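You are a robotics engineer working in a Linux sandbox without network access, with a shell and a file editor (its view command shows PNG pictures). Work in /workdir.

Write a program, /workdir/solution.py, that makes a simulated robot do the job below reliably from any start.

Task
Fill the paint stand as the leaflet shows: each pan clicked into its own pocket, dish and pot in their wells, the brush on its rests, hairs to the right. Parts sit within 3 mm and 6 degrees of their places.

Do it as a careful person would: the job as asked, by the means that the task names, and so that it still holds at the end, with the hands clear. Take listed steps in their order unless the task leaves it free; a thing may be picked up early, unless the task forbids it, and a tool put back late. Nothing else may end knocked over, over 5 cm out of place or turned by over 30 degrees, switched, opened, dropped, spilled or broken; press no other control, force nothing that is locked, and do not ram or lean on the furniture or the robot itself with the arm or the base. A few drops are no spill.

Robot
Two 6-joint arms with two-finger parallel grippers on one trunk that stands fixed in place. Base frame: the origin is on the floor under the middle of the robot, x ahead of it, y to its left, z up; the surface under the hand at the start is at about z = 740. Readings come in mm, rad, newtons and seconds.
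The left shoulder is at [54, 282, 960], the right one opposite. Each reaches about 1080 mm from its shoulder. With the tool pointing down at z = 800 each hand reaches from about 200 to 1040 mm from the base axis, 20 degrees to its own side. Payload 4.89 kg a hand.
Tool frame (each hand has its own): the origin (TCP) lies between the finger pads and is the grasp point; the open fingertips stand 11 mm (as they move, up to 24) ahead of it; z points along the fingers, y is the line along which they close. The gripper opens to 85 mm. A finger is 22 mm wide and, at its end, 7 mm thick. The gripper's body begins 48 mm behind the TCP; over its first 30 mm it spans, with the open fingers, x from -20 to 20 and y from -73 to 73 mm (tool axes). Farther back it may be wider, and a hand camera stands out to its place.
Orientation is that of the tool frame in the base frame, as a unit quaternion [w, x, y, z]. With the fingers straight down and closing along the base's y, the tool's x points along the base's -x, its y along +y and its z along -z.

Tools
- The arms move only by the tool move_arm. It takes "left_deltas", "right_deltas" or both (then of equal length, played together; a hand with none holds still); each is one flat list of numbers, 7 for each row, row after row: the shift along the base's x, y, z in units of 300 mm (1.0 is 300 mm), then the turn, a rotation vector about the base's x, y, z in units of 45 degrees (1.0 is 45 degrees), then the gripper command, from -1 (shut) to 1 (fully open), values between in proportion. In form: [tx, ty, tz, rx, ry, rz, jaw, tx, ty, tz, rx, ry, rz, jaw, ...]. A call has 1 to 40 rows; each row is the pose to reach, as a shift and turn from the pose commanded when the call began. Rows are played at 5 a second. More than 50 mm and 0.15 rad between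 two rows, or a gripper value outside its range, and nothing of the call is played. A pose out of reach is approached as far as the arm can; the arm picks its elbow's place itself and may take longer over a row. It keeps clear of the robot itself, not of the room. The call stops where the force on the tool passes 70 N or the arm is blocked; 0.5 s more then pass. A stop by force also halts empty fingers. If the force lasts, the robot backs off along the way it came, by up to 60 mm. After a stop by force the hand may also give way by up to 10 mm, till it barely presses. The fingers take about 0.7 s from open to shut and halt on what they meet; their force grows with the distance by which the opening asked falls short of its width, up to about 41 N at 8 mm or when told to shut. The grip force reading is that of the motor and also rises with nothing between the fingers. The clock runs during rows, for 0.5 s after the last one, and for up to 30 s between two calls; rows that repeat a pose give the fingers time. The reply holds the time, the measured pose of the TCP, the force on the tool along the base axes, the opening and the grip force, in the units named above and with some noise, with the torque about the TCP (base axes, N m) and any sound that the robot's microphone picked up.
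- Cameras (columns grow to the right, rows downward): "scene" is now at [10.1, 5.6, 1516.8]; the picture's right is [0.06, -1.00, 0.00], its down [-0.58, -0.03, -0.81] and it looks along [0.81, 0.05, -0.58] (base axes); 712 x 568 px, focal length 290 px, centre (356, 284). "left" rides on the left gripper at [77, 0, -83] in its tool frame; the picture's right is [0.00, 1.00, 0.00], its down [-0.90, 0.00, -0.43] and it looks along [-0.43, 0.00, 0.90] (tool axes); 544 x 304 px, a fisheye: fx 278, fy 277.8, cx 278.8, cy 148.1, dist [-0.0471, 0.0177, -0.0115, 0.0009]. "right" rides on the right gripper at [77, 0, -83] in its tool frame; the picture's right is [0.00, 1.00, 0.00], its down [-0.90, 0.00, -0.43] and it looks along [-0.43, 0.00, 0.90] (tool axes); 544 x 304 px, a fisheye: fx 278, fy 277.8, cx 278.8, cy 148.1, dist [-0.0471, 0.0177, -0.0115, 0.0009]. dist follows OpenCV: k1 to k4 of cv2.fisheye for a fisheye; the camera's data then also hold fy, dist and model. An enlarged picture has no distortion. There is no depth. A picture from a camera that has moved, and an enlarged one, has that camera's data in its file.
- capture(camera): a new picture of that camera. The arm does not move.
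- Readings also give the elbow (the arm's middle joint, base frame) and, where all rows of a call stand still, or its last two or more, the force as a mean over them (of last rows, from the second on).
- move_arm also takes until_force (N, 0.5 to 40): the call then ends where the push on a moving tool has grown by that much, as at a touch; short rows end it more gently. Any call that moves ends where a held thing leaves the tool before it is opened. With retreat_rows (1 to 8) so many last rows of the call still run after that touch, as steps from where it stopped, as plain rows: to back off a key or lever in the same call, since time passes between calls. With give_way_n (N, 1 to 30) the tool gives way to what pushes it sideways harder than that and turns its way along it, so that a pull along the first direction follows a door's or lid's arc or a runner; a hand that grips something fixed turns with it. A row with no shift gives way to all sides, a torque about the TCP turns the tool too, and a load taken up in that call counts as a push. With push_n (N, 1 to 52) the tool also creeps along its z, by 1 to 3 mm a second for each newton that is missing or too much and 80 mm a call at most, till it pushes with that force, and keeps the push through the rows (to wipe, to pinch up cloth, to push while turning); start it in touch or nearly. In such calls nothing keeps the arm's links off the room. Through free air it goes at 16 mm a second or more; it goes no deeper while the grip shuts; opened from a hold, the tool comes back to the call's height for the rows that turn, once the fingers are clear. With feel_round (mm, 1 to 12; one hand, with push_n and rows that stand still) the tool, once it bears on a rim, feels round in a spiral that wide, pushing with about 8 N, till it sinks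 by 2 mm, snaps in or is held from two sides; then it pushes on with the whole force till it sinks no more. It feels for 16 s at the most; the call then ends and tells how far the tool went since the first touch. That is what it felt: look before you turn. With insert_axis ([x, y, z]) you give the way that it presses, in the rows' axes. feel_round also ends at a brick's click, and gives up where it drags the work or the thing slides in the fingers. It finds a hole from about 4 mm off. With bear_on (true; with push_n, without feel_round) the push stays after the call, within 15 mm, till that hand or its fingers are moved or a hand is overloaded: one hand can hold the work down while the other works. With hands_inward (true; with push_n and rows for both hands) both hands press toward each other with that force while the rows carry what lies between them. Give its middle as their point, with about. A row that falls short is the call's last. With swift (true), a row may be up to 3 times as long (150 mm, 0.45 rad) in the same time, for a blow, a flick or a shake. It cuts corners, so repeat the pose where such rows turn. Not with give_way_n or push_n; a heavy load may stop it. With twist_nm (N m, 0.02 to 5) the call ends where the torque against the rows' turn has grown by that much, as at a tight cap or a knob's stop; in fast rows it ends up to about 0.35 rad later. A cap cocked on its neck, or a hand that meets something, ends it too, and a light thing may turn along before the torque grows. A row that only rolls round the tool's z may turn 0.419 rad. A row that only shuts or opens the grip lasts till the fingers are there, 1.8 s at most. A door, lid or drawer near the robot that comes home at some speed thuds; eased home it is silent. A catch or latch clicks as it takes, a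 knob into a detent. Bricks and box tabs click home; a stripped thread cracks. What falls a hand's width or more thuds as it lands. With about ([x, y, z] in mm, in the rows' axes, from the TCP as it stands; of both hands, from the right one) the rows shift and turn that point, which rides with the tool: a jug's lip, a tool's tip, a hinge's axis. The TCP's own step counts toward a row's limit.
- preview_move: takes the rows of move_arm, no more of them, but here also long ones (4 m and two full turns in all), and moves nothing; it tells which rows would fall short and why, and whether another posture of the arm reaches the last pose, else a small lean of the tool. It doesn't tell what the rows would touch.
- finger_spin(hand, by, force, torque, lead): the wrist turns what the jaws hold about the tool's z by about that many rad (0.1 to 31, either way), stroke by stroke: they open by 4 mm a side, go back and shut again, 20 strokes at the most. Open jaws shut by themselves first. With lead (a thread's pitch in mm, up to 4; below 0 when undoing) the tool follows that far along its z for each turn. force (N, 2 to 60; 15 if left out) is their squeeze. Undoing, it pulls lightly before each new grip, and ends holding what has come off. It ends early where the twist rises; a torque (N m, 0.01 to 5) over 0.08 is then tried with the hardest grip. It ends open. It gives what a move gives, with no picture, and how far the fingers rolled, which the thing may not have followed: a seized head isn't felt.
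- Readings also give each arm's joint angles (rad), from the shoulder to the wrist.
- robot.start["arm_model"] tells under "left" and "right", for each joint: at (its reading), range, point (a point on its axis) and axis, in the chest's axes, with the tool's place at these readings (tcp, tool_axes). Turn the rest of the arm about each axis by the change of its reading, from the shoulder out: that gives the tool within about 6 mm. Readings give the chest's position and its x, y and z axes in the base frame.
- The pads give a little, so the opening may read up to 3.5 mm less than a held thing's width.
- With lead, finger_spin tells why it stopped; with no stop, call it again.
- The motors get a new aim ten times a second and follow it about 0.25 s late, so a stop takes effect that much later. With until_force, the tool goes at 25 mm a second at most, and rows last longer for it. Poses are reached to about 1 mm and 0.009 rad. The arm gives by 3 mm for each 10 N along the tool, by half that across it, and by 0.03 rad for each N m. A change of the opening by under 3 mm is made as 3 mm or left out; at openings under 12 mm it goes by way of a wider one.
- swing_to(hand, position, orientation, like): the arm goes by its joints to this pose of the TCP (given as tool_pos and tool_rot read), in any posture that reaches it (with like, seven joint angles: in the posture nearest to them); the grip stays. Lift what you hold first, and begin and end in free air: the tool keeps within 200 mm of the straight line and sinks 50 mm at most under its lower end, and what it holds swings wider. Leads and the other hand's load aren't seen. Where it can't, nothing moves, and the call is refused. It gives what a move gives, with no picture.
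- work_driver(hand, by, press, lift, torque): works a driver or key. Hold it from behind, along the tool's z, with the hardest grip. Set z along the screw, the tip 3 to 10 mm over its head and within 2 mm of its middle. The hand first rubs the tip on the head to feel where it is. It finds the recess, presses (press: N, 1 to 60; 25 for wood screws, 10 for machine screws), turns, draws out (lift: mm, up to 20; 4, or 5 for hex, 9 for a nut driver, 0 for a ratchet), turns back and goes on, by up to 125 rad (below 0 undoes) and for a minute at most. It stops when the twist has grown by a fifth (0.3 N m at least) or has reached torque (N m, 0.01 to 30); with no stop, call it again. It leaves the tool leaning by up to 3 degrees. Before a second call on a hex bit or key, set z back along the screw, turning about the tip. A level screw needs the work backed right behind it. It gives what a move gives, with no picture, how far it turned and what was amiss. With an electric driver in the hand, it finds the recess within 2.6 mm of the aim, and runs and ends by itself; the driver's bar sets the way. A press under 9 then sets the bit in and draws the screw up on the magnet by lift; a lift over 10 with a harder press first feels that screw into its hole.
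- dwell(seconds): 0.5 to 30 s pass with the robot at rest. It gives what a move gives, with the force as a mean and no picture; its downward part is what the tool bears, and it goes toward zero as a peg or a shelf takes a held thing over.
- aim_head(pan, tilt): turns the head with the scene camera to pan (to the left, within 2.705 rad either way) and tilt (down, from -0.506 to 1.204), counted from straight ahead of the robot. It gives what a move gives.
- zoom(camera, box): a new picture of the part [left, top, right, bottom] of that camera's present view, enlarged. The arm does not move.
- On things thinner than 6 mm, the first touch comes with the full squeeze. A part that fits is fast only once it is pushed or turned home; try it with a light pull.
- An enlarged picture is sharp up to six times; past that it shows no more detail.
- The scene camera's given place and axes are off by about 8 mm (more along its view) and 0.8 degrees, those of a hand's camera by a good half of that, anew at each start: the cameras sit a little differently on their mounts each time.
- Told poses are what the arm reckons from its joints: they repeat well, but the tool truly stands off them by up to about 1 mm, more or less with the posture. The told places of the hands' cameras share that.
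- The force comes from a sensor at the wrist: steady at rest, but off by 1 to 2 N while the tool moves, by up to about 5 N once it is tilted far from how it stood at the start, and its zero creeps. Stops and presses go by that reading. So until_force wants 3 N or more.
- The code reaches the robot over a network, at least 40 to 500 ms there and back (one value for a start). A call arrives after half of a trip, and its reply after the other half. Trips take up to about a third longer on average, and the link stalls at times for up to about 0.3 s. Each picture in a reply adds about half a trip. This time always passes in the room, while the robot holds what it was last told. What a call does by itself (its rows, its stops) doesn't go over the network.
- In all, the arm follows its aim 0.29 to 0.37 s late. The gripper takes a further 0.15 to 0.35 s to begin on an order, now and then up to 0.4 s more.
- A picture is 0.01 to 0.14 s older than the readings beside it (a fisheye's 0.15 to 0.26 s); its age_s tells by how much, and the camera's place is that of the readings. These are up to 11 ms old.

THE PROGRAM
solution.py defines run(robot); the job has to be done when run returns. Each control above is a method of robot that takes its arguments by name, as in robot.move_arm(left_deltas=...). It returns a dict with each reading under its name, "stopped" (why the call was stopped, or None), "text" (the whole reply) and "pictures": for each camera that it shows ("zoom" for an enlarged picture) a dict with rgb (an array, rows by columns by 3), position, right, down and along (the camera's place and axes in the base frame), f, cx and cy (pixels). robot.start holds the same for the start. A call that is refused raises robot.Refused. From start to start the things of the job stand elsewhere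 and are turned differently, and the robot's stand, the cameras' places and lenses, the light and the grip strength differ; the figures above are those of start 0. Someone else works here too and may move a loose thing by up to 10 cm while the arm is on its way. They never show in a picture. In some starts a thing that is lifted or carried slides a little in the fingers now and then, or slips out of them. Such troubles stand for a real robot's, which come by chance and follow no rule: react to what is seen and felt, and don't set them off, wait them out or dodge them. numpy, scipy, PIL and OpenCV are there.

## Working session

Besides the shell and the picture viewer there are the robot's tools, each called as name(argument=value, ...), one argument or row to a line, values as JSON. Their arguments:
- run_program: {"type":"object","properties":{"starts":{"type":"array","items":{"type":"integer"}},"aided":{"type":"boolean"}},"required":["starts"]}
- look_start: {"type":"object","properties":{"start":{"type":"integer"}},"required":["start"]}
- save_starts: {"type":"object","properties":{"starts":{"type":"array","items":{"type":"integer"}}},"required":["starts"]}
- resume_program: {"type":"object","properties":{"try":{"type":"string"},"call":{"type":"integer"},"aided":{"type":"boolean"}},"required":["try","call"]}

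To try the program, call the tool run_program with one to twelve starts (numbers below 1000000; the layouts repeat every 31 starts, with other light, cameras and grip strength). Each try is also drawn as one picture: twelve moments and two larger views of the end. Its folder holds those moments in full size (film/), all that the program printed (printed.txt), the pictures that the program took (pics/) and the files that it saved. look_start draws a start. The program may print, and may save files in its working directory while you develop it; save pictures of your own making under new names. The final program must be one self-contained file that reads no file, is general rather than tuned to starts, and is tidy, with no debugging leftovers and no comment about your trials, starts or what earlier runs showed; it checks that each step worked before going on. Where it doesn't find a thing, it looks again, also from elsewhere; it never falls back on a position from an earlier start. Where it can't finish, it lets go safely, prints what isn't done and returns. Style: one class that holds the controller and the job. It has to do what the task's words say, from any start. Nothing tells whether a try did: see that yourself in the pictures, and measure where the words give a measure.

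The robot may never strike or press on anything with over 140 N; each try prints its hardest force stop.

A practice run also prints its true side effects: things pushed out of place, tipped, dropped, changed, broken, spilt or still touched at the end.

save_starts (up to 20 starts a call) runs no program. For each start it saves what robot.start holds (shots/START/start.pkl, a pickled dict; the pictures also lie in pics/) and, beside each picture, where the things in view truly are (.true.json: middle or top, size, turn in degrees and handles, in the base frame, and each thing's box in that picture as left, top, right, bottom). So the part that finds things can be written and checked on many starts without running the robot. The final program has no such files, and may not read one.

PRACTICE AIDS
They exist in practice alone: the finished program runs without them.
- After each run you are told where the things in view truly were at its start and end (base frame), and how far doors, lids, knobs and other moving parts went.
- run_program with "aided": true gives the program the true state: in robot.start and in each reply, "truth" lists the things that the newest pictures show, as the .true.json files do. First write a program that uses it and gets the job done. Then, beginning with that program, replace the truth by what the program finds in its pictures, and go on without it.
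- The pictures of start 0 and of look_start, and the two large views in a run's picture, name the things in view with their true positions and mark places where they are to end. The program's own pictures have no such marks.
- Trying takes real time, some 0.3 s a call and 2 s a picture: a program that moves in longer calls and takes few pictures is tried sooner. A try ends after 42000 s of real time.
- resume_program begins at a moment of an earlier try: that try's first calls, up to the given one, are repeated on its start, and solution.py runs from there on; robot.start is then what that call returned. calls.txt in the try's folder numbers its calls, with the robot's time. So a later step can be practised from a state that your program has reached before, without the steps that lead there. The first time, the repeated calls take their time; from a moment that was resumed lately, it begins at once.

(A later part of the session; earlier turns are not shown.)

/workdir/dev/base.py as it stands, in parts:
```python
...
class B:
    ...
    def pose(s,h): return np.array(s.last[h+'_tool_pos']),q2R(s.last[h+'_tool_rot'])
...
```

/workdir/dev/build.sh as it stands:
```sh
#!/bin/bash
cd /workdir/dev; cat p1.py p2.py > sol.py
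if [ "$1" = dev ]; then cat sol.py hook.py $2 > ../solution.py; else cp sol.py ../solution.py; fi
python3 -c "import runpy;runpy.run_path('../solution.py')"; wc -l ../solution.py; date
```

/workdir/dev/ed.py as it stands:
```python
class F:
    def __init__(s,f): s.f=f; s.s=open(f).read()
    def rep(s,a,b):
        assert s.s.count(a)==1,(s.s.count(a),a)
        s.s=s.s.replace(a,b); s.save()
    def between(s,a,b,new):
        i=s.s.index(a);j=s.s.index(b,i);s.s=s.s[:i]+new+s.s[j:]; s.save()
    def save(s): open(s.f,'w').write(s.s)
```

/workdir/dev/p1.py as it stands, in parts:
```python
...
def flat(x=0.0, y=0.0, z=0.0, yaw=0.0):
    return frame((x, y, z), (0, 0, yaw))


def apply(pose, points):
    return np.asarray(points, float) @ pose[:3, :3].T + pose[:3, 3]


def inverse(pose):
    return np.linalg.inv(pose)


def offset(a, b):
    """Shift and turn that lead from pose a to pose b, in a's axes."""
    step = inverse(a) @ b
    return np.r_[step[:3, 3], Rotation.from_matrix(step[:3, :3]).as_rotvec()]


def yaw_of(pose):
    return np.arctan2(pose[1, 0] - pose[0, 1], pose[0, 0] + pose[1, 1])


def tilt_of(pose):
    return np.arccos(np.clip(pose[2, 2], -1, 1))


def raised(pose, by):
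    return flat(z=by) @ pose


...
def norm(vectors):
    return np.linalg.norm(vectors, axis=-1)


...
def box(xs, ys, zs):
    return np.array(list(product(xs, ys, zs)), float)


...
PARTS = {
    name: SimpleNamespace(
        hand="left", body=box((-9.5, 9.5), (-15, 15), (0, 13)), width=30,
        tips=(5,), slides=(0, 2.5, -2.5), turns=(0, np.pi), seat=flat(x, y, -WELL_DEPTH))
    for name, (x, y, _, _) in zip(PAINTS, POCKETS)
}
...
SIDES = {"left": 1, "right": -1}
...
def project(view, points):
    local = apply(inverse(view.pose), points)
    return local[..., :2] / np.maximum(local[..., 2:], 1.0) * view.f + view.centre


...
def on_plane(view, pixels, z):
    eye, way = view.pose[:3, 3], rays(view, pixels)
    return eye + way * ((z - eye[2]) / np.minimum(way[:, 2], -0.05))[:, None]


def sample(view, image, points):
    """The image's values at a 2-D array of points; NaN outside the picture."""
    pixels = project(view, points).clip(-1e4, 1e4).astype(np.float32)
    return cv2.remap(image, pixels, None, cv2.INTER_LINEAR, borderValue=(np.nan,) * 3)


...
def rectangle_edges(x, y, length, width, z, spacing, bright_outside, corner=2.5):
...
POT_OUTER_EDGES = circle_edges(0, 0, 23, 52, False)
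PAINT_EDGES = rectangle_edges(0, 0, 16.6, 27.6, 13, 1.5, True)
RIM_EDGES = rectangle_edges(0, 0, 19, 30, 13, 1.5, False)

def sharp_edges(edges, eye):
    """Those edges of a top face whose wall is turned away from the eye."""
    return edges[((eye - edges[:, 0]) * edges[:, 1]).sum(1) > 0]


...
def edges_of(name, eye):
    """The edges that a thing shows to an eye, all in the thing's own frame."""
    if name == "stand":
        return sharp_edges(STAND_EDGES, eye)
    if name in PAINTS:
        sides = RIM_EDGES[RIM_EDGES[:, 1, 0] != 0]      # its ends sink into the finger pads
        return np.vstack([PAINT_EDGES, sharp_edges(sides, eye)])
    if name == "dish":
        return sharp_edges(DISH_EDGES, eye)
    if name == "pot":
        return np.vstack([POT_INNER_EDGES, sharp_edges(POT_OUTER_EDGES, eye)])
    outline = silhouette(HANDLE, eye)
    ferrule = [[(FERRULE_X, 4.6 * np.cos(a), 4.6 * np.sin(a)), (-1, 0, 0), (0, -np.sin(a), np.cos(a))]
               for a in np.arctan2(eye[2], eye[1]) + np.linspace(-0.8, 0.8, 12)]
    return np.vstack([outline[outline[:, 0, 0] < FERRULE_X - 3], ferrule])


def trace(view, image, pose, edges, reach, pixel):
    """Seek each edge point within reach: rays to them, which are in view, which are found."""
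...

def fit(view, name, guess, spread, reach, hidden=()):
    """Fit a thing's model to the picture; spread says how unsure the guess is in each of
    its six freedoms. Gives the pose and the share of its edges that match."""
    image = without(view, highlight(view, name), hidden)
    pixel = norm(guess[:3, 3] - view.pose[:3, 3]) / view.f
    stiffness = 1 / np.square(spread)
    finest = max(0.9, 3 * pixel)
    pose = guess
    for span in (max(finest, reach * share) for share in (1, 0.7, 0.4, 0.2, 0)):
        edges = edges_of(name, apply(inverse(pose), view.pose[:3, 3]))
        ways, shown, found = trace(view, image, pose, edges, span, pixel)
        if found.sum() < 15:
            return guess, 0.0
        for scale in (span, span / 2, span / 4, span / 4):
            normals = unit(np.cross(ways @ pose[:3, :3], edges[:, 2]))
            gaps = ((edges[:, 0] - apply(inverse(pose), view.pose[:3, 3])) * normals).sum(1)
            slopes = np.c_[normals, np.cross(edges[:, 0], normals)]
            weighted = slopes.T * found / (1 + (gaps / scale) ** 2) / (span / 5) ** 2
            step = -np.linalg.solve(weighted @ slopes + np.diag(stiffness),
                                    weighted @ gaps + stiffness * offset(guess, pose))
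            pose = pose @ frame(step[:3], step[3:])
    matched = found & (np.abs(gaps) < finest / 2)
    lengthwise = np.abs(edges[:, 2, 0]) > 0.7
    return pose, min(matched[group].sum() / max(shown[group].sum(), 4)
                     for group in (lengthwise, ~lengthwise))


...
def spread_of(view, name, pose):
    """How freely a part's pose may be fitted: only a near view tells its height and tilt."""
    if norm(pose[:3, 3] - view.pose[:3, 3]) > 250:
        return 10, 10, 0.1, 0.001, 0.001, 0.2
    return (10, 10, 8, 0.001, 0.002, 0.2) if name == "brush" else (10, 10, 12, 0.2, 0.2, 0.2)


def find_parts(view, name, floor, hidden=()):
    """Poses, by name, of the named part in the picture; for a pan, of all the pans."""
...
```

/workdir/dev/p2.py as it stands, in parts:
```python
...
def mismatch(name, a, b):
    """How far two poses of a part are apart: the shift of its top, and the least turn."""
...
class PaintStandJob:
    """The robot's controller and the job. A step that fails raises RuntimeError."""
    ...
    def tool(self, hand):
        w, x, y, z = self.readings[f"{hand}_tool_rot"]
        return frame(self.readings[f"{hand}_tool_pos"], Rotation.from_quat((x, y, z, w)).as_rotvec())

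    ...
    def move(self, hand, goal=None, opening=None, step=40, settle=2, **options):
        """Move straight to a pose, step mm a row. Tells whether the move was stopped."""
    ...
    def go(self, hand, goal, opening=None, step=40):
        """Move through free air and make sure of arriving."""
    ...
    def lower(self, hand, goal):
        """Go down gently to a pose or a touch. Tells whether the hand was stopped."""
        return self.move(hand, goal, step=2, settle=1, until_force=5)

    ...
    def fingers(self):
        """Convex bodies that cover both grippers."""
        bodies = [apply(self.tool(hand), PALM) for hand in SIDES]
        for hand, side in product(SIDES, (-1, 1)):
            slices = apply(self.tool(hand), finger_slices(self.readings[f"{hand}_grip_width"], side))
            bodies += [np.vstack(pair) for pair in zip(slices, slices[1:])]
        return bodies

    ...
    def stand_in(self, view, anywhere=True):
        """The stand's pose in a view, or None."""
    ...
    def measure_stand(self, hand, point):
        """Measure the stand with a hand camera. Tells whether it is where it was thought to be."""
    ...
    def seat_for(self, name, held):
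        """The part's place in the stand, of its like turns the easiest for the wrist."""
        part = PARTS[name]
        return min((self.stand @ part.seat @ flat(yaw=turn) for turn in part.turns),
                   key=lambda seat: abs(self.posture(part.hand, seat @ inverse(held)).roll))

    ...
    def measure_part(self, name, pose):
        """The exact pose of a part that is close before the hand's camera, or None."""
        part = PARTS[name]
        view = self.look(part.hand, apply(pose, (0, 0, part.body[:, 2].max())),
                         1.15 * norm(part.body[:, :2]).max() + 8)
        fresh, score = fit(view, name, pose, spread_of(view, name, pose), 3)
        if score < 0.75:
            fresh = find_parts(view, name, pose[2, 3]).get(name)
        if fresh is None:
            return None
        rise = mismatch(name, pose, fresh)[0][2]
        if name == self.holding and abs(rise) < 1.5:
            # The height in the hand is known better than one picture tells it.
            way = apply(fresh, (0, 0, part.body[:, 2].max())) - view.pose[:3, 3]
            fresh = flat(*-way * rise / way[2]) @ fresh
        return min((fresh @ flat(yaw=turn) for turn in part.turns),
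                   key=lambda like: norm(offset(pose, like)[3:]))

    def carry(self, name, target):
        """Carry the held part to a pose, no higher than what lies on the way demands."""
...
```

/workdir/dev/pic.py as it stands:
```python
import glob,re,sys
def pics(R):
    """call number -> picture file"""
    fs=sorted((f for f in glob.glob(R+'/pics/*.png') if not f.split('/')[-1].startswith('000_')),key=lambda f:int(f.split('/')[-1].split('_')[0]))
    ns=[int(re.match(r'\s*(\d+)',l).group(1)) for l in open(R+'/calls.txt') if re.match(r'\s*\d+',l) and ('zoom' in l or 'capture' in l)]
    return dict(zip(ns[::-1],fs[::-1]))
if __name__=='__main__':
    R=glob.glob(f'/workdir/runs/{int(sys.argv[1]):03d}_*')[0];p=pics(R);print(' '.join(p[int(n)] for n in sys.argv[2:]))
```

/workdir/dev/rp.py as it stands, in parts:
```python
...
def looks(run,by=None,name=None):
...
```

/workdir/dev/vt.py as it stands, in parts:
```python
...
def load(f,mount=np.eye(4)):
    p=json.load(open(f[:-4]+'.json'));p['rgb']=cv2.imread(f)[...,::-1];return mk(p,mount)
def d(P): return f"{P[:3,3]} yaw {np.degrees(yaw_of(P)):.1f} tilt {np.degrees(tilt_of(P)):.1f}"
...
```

View /workdir/dev/a.png

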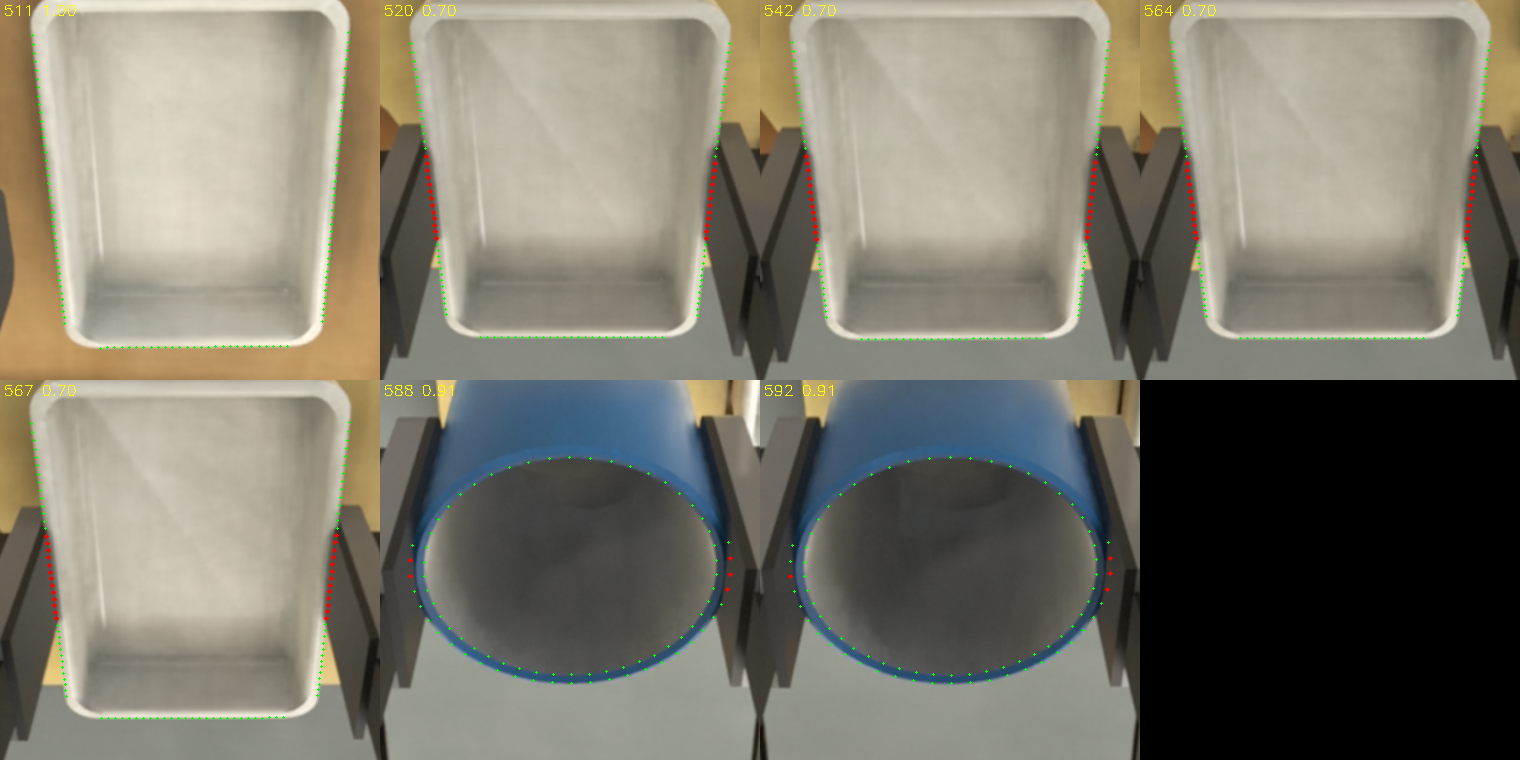

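```bash
cd /workdir && R=runs/012_start0; sed -n '135,507p' $R/printed.txt | grep -E 'until_force|fit_part|SITS|insert' | grep -v 'w 1[34]' | cut -c1-110; cat dev/base.py | head -40
```

```text
> fit_part(orange pan) #161 t225.6
..  #167 left {'until_force': 5} [807.0, 348.9, 770.7] F [-0.6, 0.2, 0.5] w 35.7  
.> insert(orange pan) #170 t235.8
..  #180 left {'until_force': 5} [801.9, 93.9, 783.9] F [0.0, 0.5, 0.5] w 30.0 STOP 
..  #185 left {'until_force': 5} [801.8, 92.4, 783.7] F [0.1, 0.1, 0.2] w 30.0 STOP 
.< sits True SITS orange pan [ 1.49 -0.12 -1.29] 1.3
> fit_part(red pan) #196 t266.6
..  #203 left {'until_force': 5} [911.2, 256.0, 771.4] F [-0.3, 0.0, 1.1] w 35.7  
.> insert(red pan) #206 t280.9
..  #217 left {'until_force': 5} [803.1, 65.9, 780.8] F [-0.2, -0.2, 1.5] w 30.0 STOP 
.< sits True SITS red pan [ 1.33 -0.08 -1.69] 1.1
> fit_part(pink pan) #227 t308.5
..  #233 left {'until_force': 5} [756.8, 217.6, 771.2] F [-0.5, 0.4, 1.1] w 35.7  
.> insert(pink pan) #236 t320.4
..  #246 left {'until_force': 5} [804.9, 41.2, 784.3] F [-0.7, 0.1, 0.6] w 30.0 STOP 
.< sits False SITS pink pan [ 2.87  0.13 -0.01] 14.3
..  #254 left {'until_force': 5} [805.9, 39.9, 781.3] F [-0.5, 0.1, 0.9] w 36.8  
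..  #261 left {'until_force': 5} [865.4, 57.8, 768.9] F [-0.9, -0.2, 1.6] w 30.4 STOP 
..  #269 left {'until_force': 5} [867.5, 54.0, 766.9] F [0.1, 0.4, 0.3] w 36.8  
.> insert(pink pan) #272 t364.6
..  #282 left {'until_force': 5} [804.8, 43.4, 784.2] F [-0.3, 0.3, 0.8] w 30.0 STOP 
..  #287 left {'until_force': 5} [804.7, 43.4, 783.9] F [-0.5, 0.2, 1.9] w 30.0 STOP 
.< sits True SITS pink pan [ 1.62 -0.09 -1.45] 1.1
> fit_part(green pan) #297 t391.3
..  #303 left {'until_force': 5} [831.4, 289.8, 770.6] F [-0.7, 0.4, 0.9] w 35.7  
.> insert(green pan) #306 t401.7
..  #316 left {'until_force': 5} [746.6, 117.3, 783.9] F [-0.9, -0.3, 0.2] w 30.0 STOP 
..  #321 left {'until_force': 5} [746.8, 116.9, 780.3] F [-0.7, 0.3, 0.5] w 30.0 STOP 
.< sits True SITS green pan [ 1.02 -0.36 -0.95] 1.2
> fit_part(blue pan) #331 t429.9
..  #337 left {'until_force': 5} [909.5, 183.4, 770.4] F [-0.5, 0.3, 0.8] w 35.7  
.> insert(blue pan) #340 t439.9
..  #350 left {'until_force': 5} [749.0, 91.7, 783.2] F [-0.8, 0.4, 1.3] w 30.0 STOP 
.< sits False SITS blue pan [ 2.56 -0.12 -0.62] 14.9
..  #360 left {'until_force': 5} [749.0, 89.6, 780.5] F [-0.5, 0.0, 0.9] w 36.8  
..  #367 left {'until_force': 5} [656.0, 97.1, 765.7] F [-1.6, -0.3, 1.0] w 30.0 STOP 
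..  #375 left {'until_force': 5} [657.5, 93.9, 766.9] F [-1.3, 0.4, 1.5] w 36.8  
.> insert(blue pan) #378 t485.5
..  #388 left {'until_force': 5} [749.7, 92.5, 782.9] F [-0.6, 0.2, 2.2] w 30.0 STOP 
.< sits True SITS blue pan [ 1.57 -0.33 -1.72] 1.2
> fit_part(purple pan) #399 t511.3
..  #406 left {'until_force': 5} [781.4, 279.2, 770.4] F [-0.5, 0.6, 1.0] w 35.7  
.> insert(purple pan) #409 t525.5
..  #420 left {'until_force': 5} [751.1, 65.2, 783.8] F [-0.7, 0.5, 0.5] w 30.0 STOP 
..  #425 left {'until_force': 5} [751.6, 65.3, 783.5] F [-0.7, 0.0, 1.2] w 30.0 STOP 
.< sits False SITS purple pan [ 2.43 -0.13 -1.01] 20.8
..  #435 left {'until_force': 5} [751.7, 63.5, 781.2] F [-0.7, -0.2, 0.9] w 36.8  
..  #442 left {'until_force': 5} [659.9, 57.4, 766.7] F [-0.9, -0.7, 2.0] w 30.0 STOP 
..  #451 left {'until_force': 5} [661.1, 52.4, 767.5] F [-1.5, 0.7, 2.3] w 36.8  
.> insert(purple pan) #454 t580.0
..  #464 left {'until_force': 5} [752.5, 65.7, 780.6] F [-0.6, -0.2, 0.7] w 30.0 STOP 
.< sits True SITS purple pan [ 1.47 -0.26 -1.7 ] 1.1
> fit_part(brown pan) #474 t603.6
..  #481 left {'until_force': 5} [921.5, 312.7, 771.0] F [-0.7, 0.0, 1.3] w 35.7  
.> insert(brown pan) #484 t618.0
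..  #495 left {'until_force': 5} [754.3, 39.4, 780.5] F [-0.4, 0.1, 1.1] w 30.0 STOP 
.< sits True SITS brown pan [ 1.13 -0.1  -1.16] 1.0
import numpy as np, pickle, time
from scipy.spatial.transform import Rotation as Rot
def q2R(q): return Rot.from_quat([q[1],q[2],q[3],q[0]]).as_matrix()
DOWN=np.diag([-1.,1,-1])
def Rz(a): return Rot.from_euler('z',a,degrees=True).as_matrix()
def Ry(a): return Rot.from_euler('y',a,degrees=True).as_matrix()
def Rx(a): return Rot.from_euler('x',a,degrees=True).as_matrix()
def proj(p,X):
    d=np.asarray(X,float)-p['position']
    x,y,z=d@p['right'],d@p['down'],d@p['along']
    if 'dist' in p:
        r=np.hypot(x,y);t=np.arctan2(r,z);k=p['dist'];td=t*(1+k[0]*t**2+k[1]*t**4+k[2]*t**6+k[3]*t**8)
        return np.stack([p['cx']+p['f']*td*x/r,p['cy']+p['fy']*td*y/r],-1)
    return np.stack([p['cx']+p['f']*x/z,p['cy']+p['f']*y/z],-1)
class B:
    def __init__(s,robot):
        s.r=robot; s.last=robot.start; s.jaw={h:min(1,robot.start[h+'_grip_width']/42.5-1) for h in('left','right')}; s.log=[]
    def pose(s,h): return np.array(s.last[h+'_tool_pos']),q2R(s.last[h+'_tool_rot'])
    def go(s,h,p=None,R=None,w=None,step=40,hold=1,say=True,**kw):
        p0,R0=s.pose(h)
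        d=np.zeros(3) if p is None else np.array(p,float)-p0
        rv=np.zeros(3) if R is None else Rot.from_matrix(R@R0.T).as_rotvec()
        if w is not None: s.jaw[h]=min(1,w/42.5-1)
        n=int(max(1,np.ceil(np.linalg.norm(d)/step),np.ceil(np.linalg.norm(rv)/.13)))
        rows=[]
        for k in list(range(1,n+1))+[n]*hold: rows+=[*(d*k/n/300),*(rv*k/n/(np.pi/4)),s.jaw[h]]
        t=time.time()
        r=s.r.move_arm(**{h+'_deltas':[float(x) for x in rows]},**kw); s.last=r
        if say: print(h,'t',r['t'],'aim',None if p is None else np.round(p,1),'at',r[h+'_tool_pos'],'F',r[h+'_contact_force'],'w',r[h+'_grip_width'],r[h+'_grip_force'],r['stopped'],{k:v for k,v in r.items() if k not in s.r.start and "allow" not in k and ("mean" not in k or h in k)})
        return r
    def zoom(s,cam,box,tag=''):
        t=time.time()
        r=s.r.zoom(camera=cam,box=[int(round(x)) for x in box]); p=dict(r['pictures']['zoom']); p['tag']=tag;p['cam']=cam
        if cam!='scene': p['tool']=s.pose(cam)
        s.log.append(p); return p
    def cap(s,cam,tag=''):
        r=s.r.capture(camera=cam); p=dict(r['pictures'][cam]); p['tag']=tag;p['cam']=cam
        if cam!='scene': p['tool']=s.pose(cam)
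        s.log.append(p); return p
    def save(s): pickle.dump(s.log,open('log.pkl','wb'))
```

```bash
cd /workdir/dev && python3 - <<'E'
from ed import F
f=F('p1.py')
f.rep('PAINT_EDGES = rectangle_edges(0, 0, 16.6, 27.6, 13, 1.5, True)','PAINT_EDGES = rectangle_edges(0, 0, 16.25, 27.3, 12.8, 1.5, True)')
f.rep('RIM_EDGES = rectangle_edges(0, 0, 19, 30, 13, 1.5, False)','RIM_EDGES = rectangle_edges(0, 0, 18.9, 30, 13, 1.5, False)')
f.rep('''        sides = RIM_EDGES[RIM_EDGES[:, 1, 0] != 0]      # its ends sink into the finger pads
        return np.vstack([PAINT_EDGES, sharp_edges(sides, eye)])
''','''        return np.vstack([PAINT_EDGES, sharp_edges(RIM_EDGES, eye)])
''')
f.rep('def fit(view, name, guess, spread, reach, hidden=()):','def fit(view, name, guess, spread, reach, hidden=(), held_by=None):')
f.rep('''        ways, shown, found = trace(view, image, pose, edges, span, pixel)
''','''        if held_by is not None:     # what the pads press on sinks into them
            x, y, _ = np.abs(apply(inverse(held_by) @ pose, edges[:, 0]) - (0, offset(held_by, pose)[1], 0)).T
            edges = edges[(x > 15) | (y < PARTS[name].width / 2 - 0.7)]
        ways, shown, found = trace(view, image, pose, edges, span, pixel)
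''')
f=F('p2.py')
f.rep('''        fresh, score = fit(view, name, pose, spread_of(view, name, pose), 3)
''','''        held_by = self.tool(part.hand) if name == self.holding else None
        fresh, score = fit(view, name, pose, spread_of(view, name, pose), 3, held_by=held_by)
''')
E
cat > t3.py <<'E'
from rp import *
for L in looks(12,['measure_part','sight'],'pan'):
    v=L.view
    g=L.guess if L.by=='measure_part' else find_parts(v,L.name,744).get(L.name)
    if g is None or L.n>330: continue
    T=L.job.tool('left')
    P,s=fit(v,L.name,g,(10,10,12,.2,.2,.2),3,held_by=T if L.job.readings['left_grip_width']<31 else None)
    if L.n%2: print(L.n,L.name[:6],L.by[:5],L.job.readings['left_grip_width'],f's{s:.2f} z{P[2,3]:.1f} t{np.degrees(tilt_of(P)):.1f}',offset(T,P)[:3])
E
python3 t3.py
```

```text
71 yellow sight 25.2 s1.00 z744.3 t0.9 [-15.01   0.7   95.76]
73 yellow measu 25.2 s1.00 z744.4 t0.9 [ 1.27 -0.43 43.25]
75 yellow measu 25.2 s1.00 z743.9 t0.4 [ 0.38 -0.37 33.08]
77 yellow measu 18.9 s1.00 z741.6 t1.4 [-1.71  1.23 35.43]
87 yellow sight 35.9 s1.00 z744.0 t0.9 [-1.55  1.21 96.38]
89 yellow measu 35.9 s1.00 z744.2 t0.4 [ 0.8   0.33 42.01]
91 yellow measu 35.7 s1.00 z743.7 t0.1 [ 0.81  0.67 27.92]
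93 yellow measu 30.0 s1.00 z744.3 t0.3 [ 1.34  0.08 26.06]
101 yellow measu 30.0 s1.00 z762.9 t0.1 [ 2.78  0.98 25.87]
107 yellow sight 36.8 s1.00 z755.2 t15.3 [ 2.06 -0.23 85.06]
109 yellow sight 36.8 s1.00 z755.0 t15.3 [ 4.02  0.66 85.12]
125 yellow sight 36.8 s1.00 z739.8 t1.3 [  1.68   1.47 100.72]
127 yellow measu 36.8 s1.00 z739.9 t0.8 [ 1.16 -0.15 42.05]
129 yellow measu 36.8 s1.00 z739.7 t0.5 [ 0.74  0.46 26.92]
131 yellow measu 30.0 s1.00 z740.3 t1.0 [ 1.2   1.69 26.44]
139 yellow measu 30.0 s1.00 z762.6 t0.5 [ 1.29  1.19 26.61]
149 yellow measu 30.0 s1.00 z762.6 t0.4 [ 1.08  1.26 26.67]
155 yellow sight 36.8 s1.00 z753.0 t1.4 [-0.52  0.93 87.62]
175 orange measu 30.0 s1.00 z775.3 t0.1 [ 0.81  1.24 26.47]
183 orange measu 30.0 s1.00 z762.8 t0.1 [ 1.23  1.34 26.62]
189 orange sight 36.8 s1.00 z753.5 t1.4 [ 0.64  0.1  86.71]
215 red pa measu 30.0 s1.00 z763.3 t0.3 [ 2.03  1.15 27.74]
221 red pa sight 36.8 s1.00 z753.3 t1.5 [ 1.68  0.07 86.81]
241 pink p measu 30.0 s1.00 z774.7 t0.3 [ 2.99  1.29 27.42]
253 pink p measu 36.8 s1.00 z755.0 t14.6 [ 3.71  0.19 43.6 ]
255 pink p measu 36.8 s1.00 z754.7 t14.4 [ 3.53 -0.09 26.57]
257 pink p measu 30.4 s1.00 z754.3 t0.5 [ 2.32  0.99 26.95]
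277 pink p measu 30.0 s1.00 z774.7 t0.1 [ 0.23  1.15 26.96]
285 pink p measu 30.0 s1.00 z762.3 t0.4 [ 0.77  0.99 26.73]
291 pink p sight 36.8 s1.00 z753.3 t1.4 [-0.5  -0.23 87.26]
311 green  measu 30.0 s1.00 z775.5 t0.5 [ 1.37  1.27 26.51]
319 green  measu 30.0 s1.00 z762.3 t0.1 [ 1.06  1.22 26.61]
325 green  sight 36.8 s1.00 z753.4 t1.3 [ 1.8  -0.47 87.08]
```

```bash
cd /workdir/dev && cat > mkres.py <<'E'
"""mkres.py run call body.py -> x_res.py : resume harness with embedded job state (from the look log or snapshot at/before call)"""
import sys,glob,pickle,base64,zlib
R=glob.glob(f'/workdir/runs/{int(sys.argv[1]):03d}_*')[0];n=int(sys.argv[2])
S=pickle.load(open(R+'/state.pkl','rb'));k=max((k for k in S if k[0]<=n),key=lambda k:k[0]);print('state',k)
b=base64.b64encode(zlib.compress(pickle.dumps(S[k]))).decode()
open('x_res.py','w').write(f'''
import base64,zlib
def run(robot):
    start=robot.start
    J=PaintStandJob.__new__(PaintStandJob);J.__dict__.update(pickle.loads(zlib.decompress(base64.b64decode("{b}"))))
    J.robot=robot;J.readings=dict(start);J.readings.update(robot.dwell(seconds=.5))
    J.lenses={{c:robot.capture(camera=c)['pictures'][c] for c in('scene','left','right')}}
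    start.update({{k:v for k,v in J.readings.items() if k not in start and k!='heard'}})
    J.aim={{h:J.tool(h)[:3,3] for h in SIDES}}
    try: body(J)
    except Exception:
        import traceback; print(traceback.format_exc()[-1500:])
    finally: pickle.dump(_looks,open('looks.pkl','wb')); pickle.dump(_st.snap,open('state.pkl','wb'))
    print(' '*2500)
'''+open(sys.argv[3]).read())
E
cat > b1.py <<'E'
def body(J):
    name='orange pan';hand='left'
    seat=inverse(J.stand)@J.seat_for(name,J.held)
    J.carry(name,raised(J.stand@seat,21))
    for mode,dx,dy in [('u',0,0),('u',0,0),('u',.7,0),('u',-.7,0),('u',0,.7),('u',0,-.7),('g',1.3,0),('g',-1.3,0),('g',0,1.3),('g',0,-1.3),('p',1.3,0),('p',0,-1.3),('f',1.3,0),('f',-2.5,0),('f',0,2)]:
        J.go(hand,raised(J.tool(hand),max(0,(J.stand@seat)[2,3]+12-(J.tool(hand)@J.held)[2,3])))
        J.carry(name,raised(J.stand@seat,12))
        J.measure_stand(hand,(J.stand@seat)[:3,3])
        J.held=inverse(J.tool(hand))@J.measure_part(name,J.tool(hand)@J.held)
        G=J.stand@seat@inverse(J.held);goal=flat(*J.stand[:3,:3]@(dx,dy,0))@G
        e=lambda:(J.tool(hand)[:3,3]-G[:3,3])@J.stand[:3,:3]
        o=[]
        for i in range(4):
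            J.move(hand,raised(goal,6.5));o.append(e())
            if norm((J.tool(hand)-goal)[:2,3])<.3: break
            J.aim[hand][:2]=J.tool(hand)[:2,3]
        J.lower(hand,raised(goal,-5));a=e();b=None
        if a[2]>2.5 and mode!='u':
            kw=dict(g=dict(push_n=8,give_way_n=1),p=dict(push_n=15),f=dict(push_n=10,feel_round=3))[mode]
            t=J.readings['t'];J.move(hand,settle=10,**kw);b=(e(),round(J.readings['t']-t,1),J.readings['stopped'])
        print('RES',mode,dx,dy,*o,'touch',a,'then',b,J.held[:3,3],J.stand[:2,3])
E
python3 mkres.py 12 170 b1.py && ./build.sh dev x_res.py
```

```text
state (170, 'insert')
1263 ../solution.py
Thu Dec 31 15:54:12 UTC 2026
```

resume_program(
  try="012_start0",
  call=170,
)

```text
start 0: the program ran to its end; ended at 413 s after 139 calls; force stops 0; side effects: paint base is still touched; paint orange is still touched; picture: runs/013_start0/film.png
truly, at the start (base frame, mm): wooden paint stand middle [852.0, -36.0, 754.0], turned -86.0 degrees; enamel mixing dish middle [879.0, -280.0, 753.0], turned -90.0 degrees; enamel water pot middle [877.0, -380.0, 770.0], turned -94.0 degrees; red mop brush middle [766.0, -323.0, 759.0], turned -94.0 degrees; yellow paint pan middle [830.0, 185.0, 750.0], turned -135.0 degrees; orange paint pan middle [806.0, 351.0, 750.0], turned 96.0 degrees; red paint pan middle [911.0, 255.0, 750.0], turned -97.0 degrees; pink paint pan middle [755.0, 218.0, 750.0], turned 23.0 degrees; green paint pan middle [830.0, 292.0, 750.0], turned 100.0 degrees; blue paint pan middle [908.0, 186.0, 750.0], turned 120.0 degrees; purple paint pan middle [781.0, 278.0, 750.0], turned -106.0 degrees; brown paint pan middle [921.0, 313.0, 750.0], turned -105.0 degrees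; paint pan tray middle [846.0, 267.0, 746.0], turned -100.0 degrees; yellow t-shirt middle [829.0, 562.0, 778.0], its own corners (two of the hem, then the upper outer ends) [[772.0, 566.0, 745.0], [810.0, 560.0, 745.0], [854.0, 466.0, 745.0], [782.0, 641.0, 745.0]], the middle of its top edge [924.0, 555.0, 745.0], 20% lying open; plywood shirt bin middle [830.0, 555.0, 765.0], turned -90.0 degrees
truly, at the end (base frame, mm): wooden paint stand middle [760.0, 17.0, 754.0], turned -85.0 degrees; enamel mixing dish middle [879.0, -280.0, 753.0], turned -90.0 degrees; enamel water pot middle [877.0, -380.0, 770.0], turned -94.0 degrees; red mop brush middle [766.0, -323.0, 759.0], turned -94.0 degrees; yellow paint pan middle [794.0, 125.0, 758.0], turned 95.0 degrees; orange paint pan middle [796.0, 98.0, 760.0], turned 94.0 degrees; red paint pan middle [911.0, 255.0, 750.0], turned -97.0 degrees; pink paint pan middle [755.0, 218.0, 750.0], turned 23.0 degrees; green paint pan middle [830.0, 292.0, 750.0], turned 100.0 degrees; blue paint pan middle [908.0, 186.0, 750.0], turned 120.0 degrees; purple paint pan middle [781.0, 278.0, 750.0], turned -106.0 degrees; brown paint pan middle [921.0, 313.0, 750.0], turned -105.0 degrees; paint pan tray middle [846.0, 267.0, 746.0], turned -100.0 degrees; watercolour set leaflet middle [1120.0, -25.0, 873.0], turned -95.0 degrees; water pot tray middle [841.0, -327.0, 750.0], turned -94.0 degrees
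```

```bash
cd /workdir && grep -E 'RES|Error|heard|File' runs/013*/printed.txt | cut -c1-400
```

```text
RES u 0 0 [ 0.31 -0.07  6.49] [ 0.2  -0.16  6.49] touch [ 0.2  -0.37  1.39] then None [ 1.22  1.26 26.64] [764.61  12.52]
RES u 0 0 [-0.11  0.19  6.5 ] touch [-0.31 -0.11  1.3 ] then None [ 0.79  1.01 26.65] [764.47  12.55]
RES u 0.7 0 [1.29 0.3  6.27] [ 0.15 -0.43  6.27] [1.2  0.41 6.17] [ 0.04 -0.52  6.27] touch [ 0.38 -0.16  1.07] then None [ 1.16  1.21 26.64] [764.88  13.39]
RES u -0.7 0 [-0.35  0.72  6.11] [-0.61 -0.36  6.31] [-0.61 -0.36  6.31] [-0.35  0.72  6.11] touch [-1.35  0.68  4.6 ] then None [ 1.07  1.37 26.64] [764.85  13.33]
RES u 0 0.7 [0.33 0.4  6.93] [-0.7   1.46  6.03] [ 0.51 -0.02  5.94] [-0.72  1.16  6.13] touch [-0.43  0.84  4.33] then None [ 1.17  1.37 26.64] [765.03  13.33]
RES u 0 -0.7 [ 0.54 -0.66  7.1 ] [-0.46 -0.6   6.99] [-0.34 -0.41  5.99] [ 0.84 -0.68  7.1 ] touch [-0.18 -1.33  1.3 ] then None [ 1.05  1.09 26.64] [764.66  13.53]
RES g 1.3 0 [1.53 0.29 6.45] [1.63 0.28 6.55] [1.53 0.29 6.65] [ 0.47 -0.64  6.45] touch [ 1.51 -0.33  1.25] then None [ 0.93  1.28 26.65] [763.96  13.69]
RES g -1.3 0 [-1.06  0.34  6.65] [-1.9  -0.2   6.95] [-1.26  0.35  6.55] [-1.26  0.35  6.55] touch [-0.97  0.13  4.55] then (array([-0.96,  0.23,  4.45]), 2.9, None) [ 1.11  1.1  26.64] [763.63  13.15]
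RES g 0 1.3 [-0.5   1.51  6.91] [0.5  1.44 6.01] [-0.79  1.63  6.1 ] [0.25 0.76 7.11] touch [0.05 0.56 1.41] then None [ 1.06  1.32 26.64] [763.73  13.3 ]
RES g 0 -1.3 [ 0.63 -1.11  6.62] [-0.49 -1.24  6.51] [ 0.52 -1.21  6.22] [-0.49 -1.34  6.31] touch [-0.38 -1.25  2.91] then (array([ 0.05, -0.89,  1.01]), 2.9, None) [ 1.16  1.23 26.64] [764.25  14.  ]
RES p 1.3 0 [ 1.24 -0.36  6.42] [1.38 0.13 6.81] touch [ 1.27 -0.28  1.11] then None [ 0.94  1.35 26.64] [763.66  14.43]
RES p 0 -1.3 [-0.19 -1.31  6.72] touch [ 0.46 -0.97  1.22] then None [ 1.01  1.16 26.65] [763.53  14.33]
RES f 1.3 0 [0.88 0.15 6.64] [ 2.26 -0.27  6.65] [ 1.07 -0.07  6.54] touch [1.11 0.22 1.44] then None [ 0.97  1.13 26.65] [762.89  14.82]
RES f -2.5 0 [-3.42  0.4   6.04] [-2.22  0.3   6.05] [-2.51 -0.68  7.05] [-2.35  0.01  6.55] touch [-2.43  0.11  4.65] then (array([ 0.73, -0.65,  1.16]), 17.2, None) [ 1.21  1.29 26.64] [763.03  14.95]
RES f 0 2 [-0.4   2.07  6.81] [0.88 1.85 7.11] [-0.1   2.14  7.01] touch [-0.08  2.23  4.61] then (array([ 0.44, -1.13,  1.12]), 17.2, None) [ 1.39  1.26 26.64] [761.95  16.22]
```

```bash
cd /workdir/dev && cat > t5.py <<'E'
from rp import *
Ls=list(looks(12,['sight','measure_stand']))
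for A,B in zip(Ls,Ls[1:]):
    if A.by=='sight' and B.n==A.n+1 and B.by!='sight' and 'pan' in A.name:
        P=find_parts(A.view,A.name,753).get(A.name);B.job.seen[A.name]=P;S=B.job.stand_in(B.view)
        m=mismatch(A.name,S@PARTS[A.name].seat,P);print(A.name,m[0]@S[:3,:3],round(np.degrees(m[1]),1))
for L in looks(12,['sight'],'brush'):
    v=L.view;P=find_parts(v,'brush',759,L.job.fingers())['brush'];print(d(P))
    Q,s=fit(v,'brush',flat(766.4,-321.5,759,yaw_of(P)),(1,1,.01,.001,.001,.1),2,L.job.fingers());print(d(Q),s)
    xs=np.arange(-95,95,.125);ys=np.arange(-12,12,.125)
    im=np.nan_to_num(sample(v,v.rgb,apply(Q,box(xs,ys,(0,)).reshape(len(xs),len(ys),3)))).transpose(1,0,2).astype(np.uint8)[...,::-1].copy()
    e=edges_of('brush',apply(inverse(Q),v.pose[:3,3]));q=apply(inverse(Q),on_plane(v,project(v,apply(Q,e[:,0])),759))
    for p in q: cv2.circle(im,(int((p[0]+95)*8),int((p[1]+12)*8)),1,(0,255,0),-1)
    cv2.imwrite('a.png',im);print(apply(inverse(Q),v.pose[:3,3]))
E
python3 t5.py
```

```text
yellow pan [0.98 0.16 2.43] 15.1
yellow pan [ 0.14 -0.08  0.84] 1.2
orange pan [ 0.32 -0.04  1.15] 1.5
red pan [0.15 0.02 0.82] 1.3
pink pan [1.68 0.22 2.47] 14.7
pink pan [ 0.46 -0.    1.02] 1.3
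green pan [-0.05 -0.27  1.34] 1.2
blue pan [1.32 0.03 2.06] 15.3
blue pan [ 0.3  -0.23  0.96] 1.5
purple pan [ 1.23 -0.09  1.62] 21.3
purple pan [ 0.21 -0.18  0.97] 1.4
brown pan [ 0.03 -0.02  1.17] 1.1
[ 766.5  -319.23  755.89] yaw -94.4 tilt 0.0
[ 766.44 -320.09  759.  ] yaw -94.4 tilt 0.1 1.0
[ 77.69  -0.25 168.48]
```

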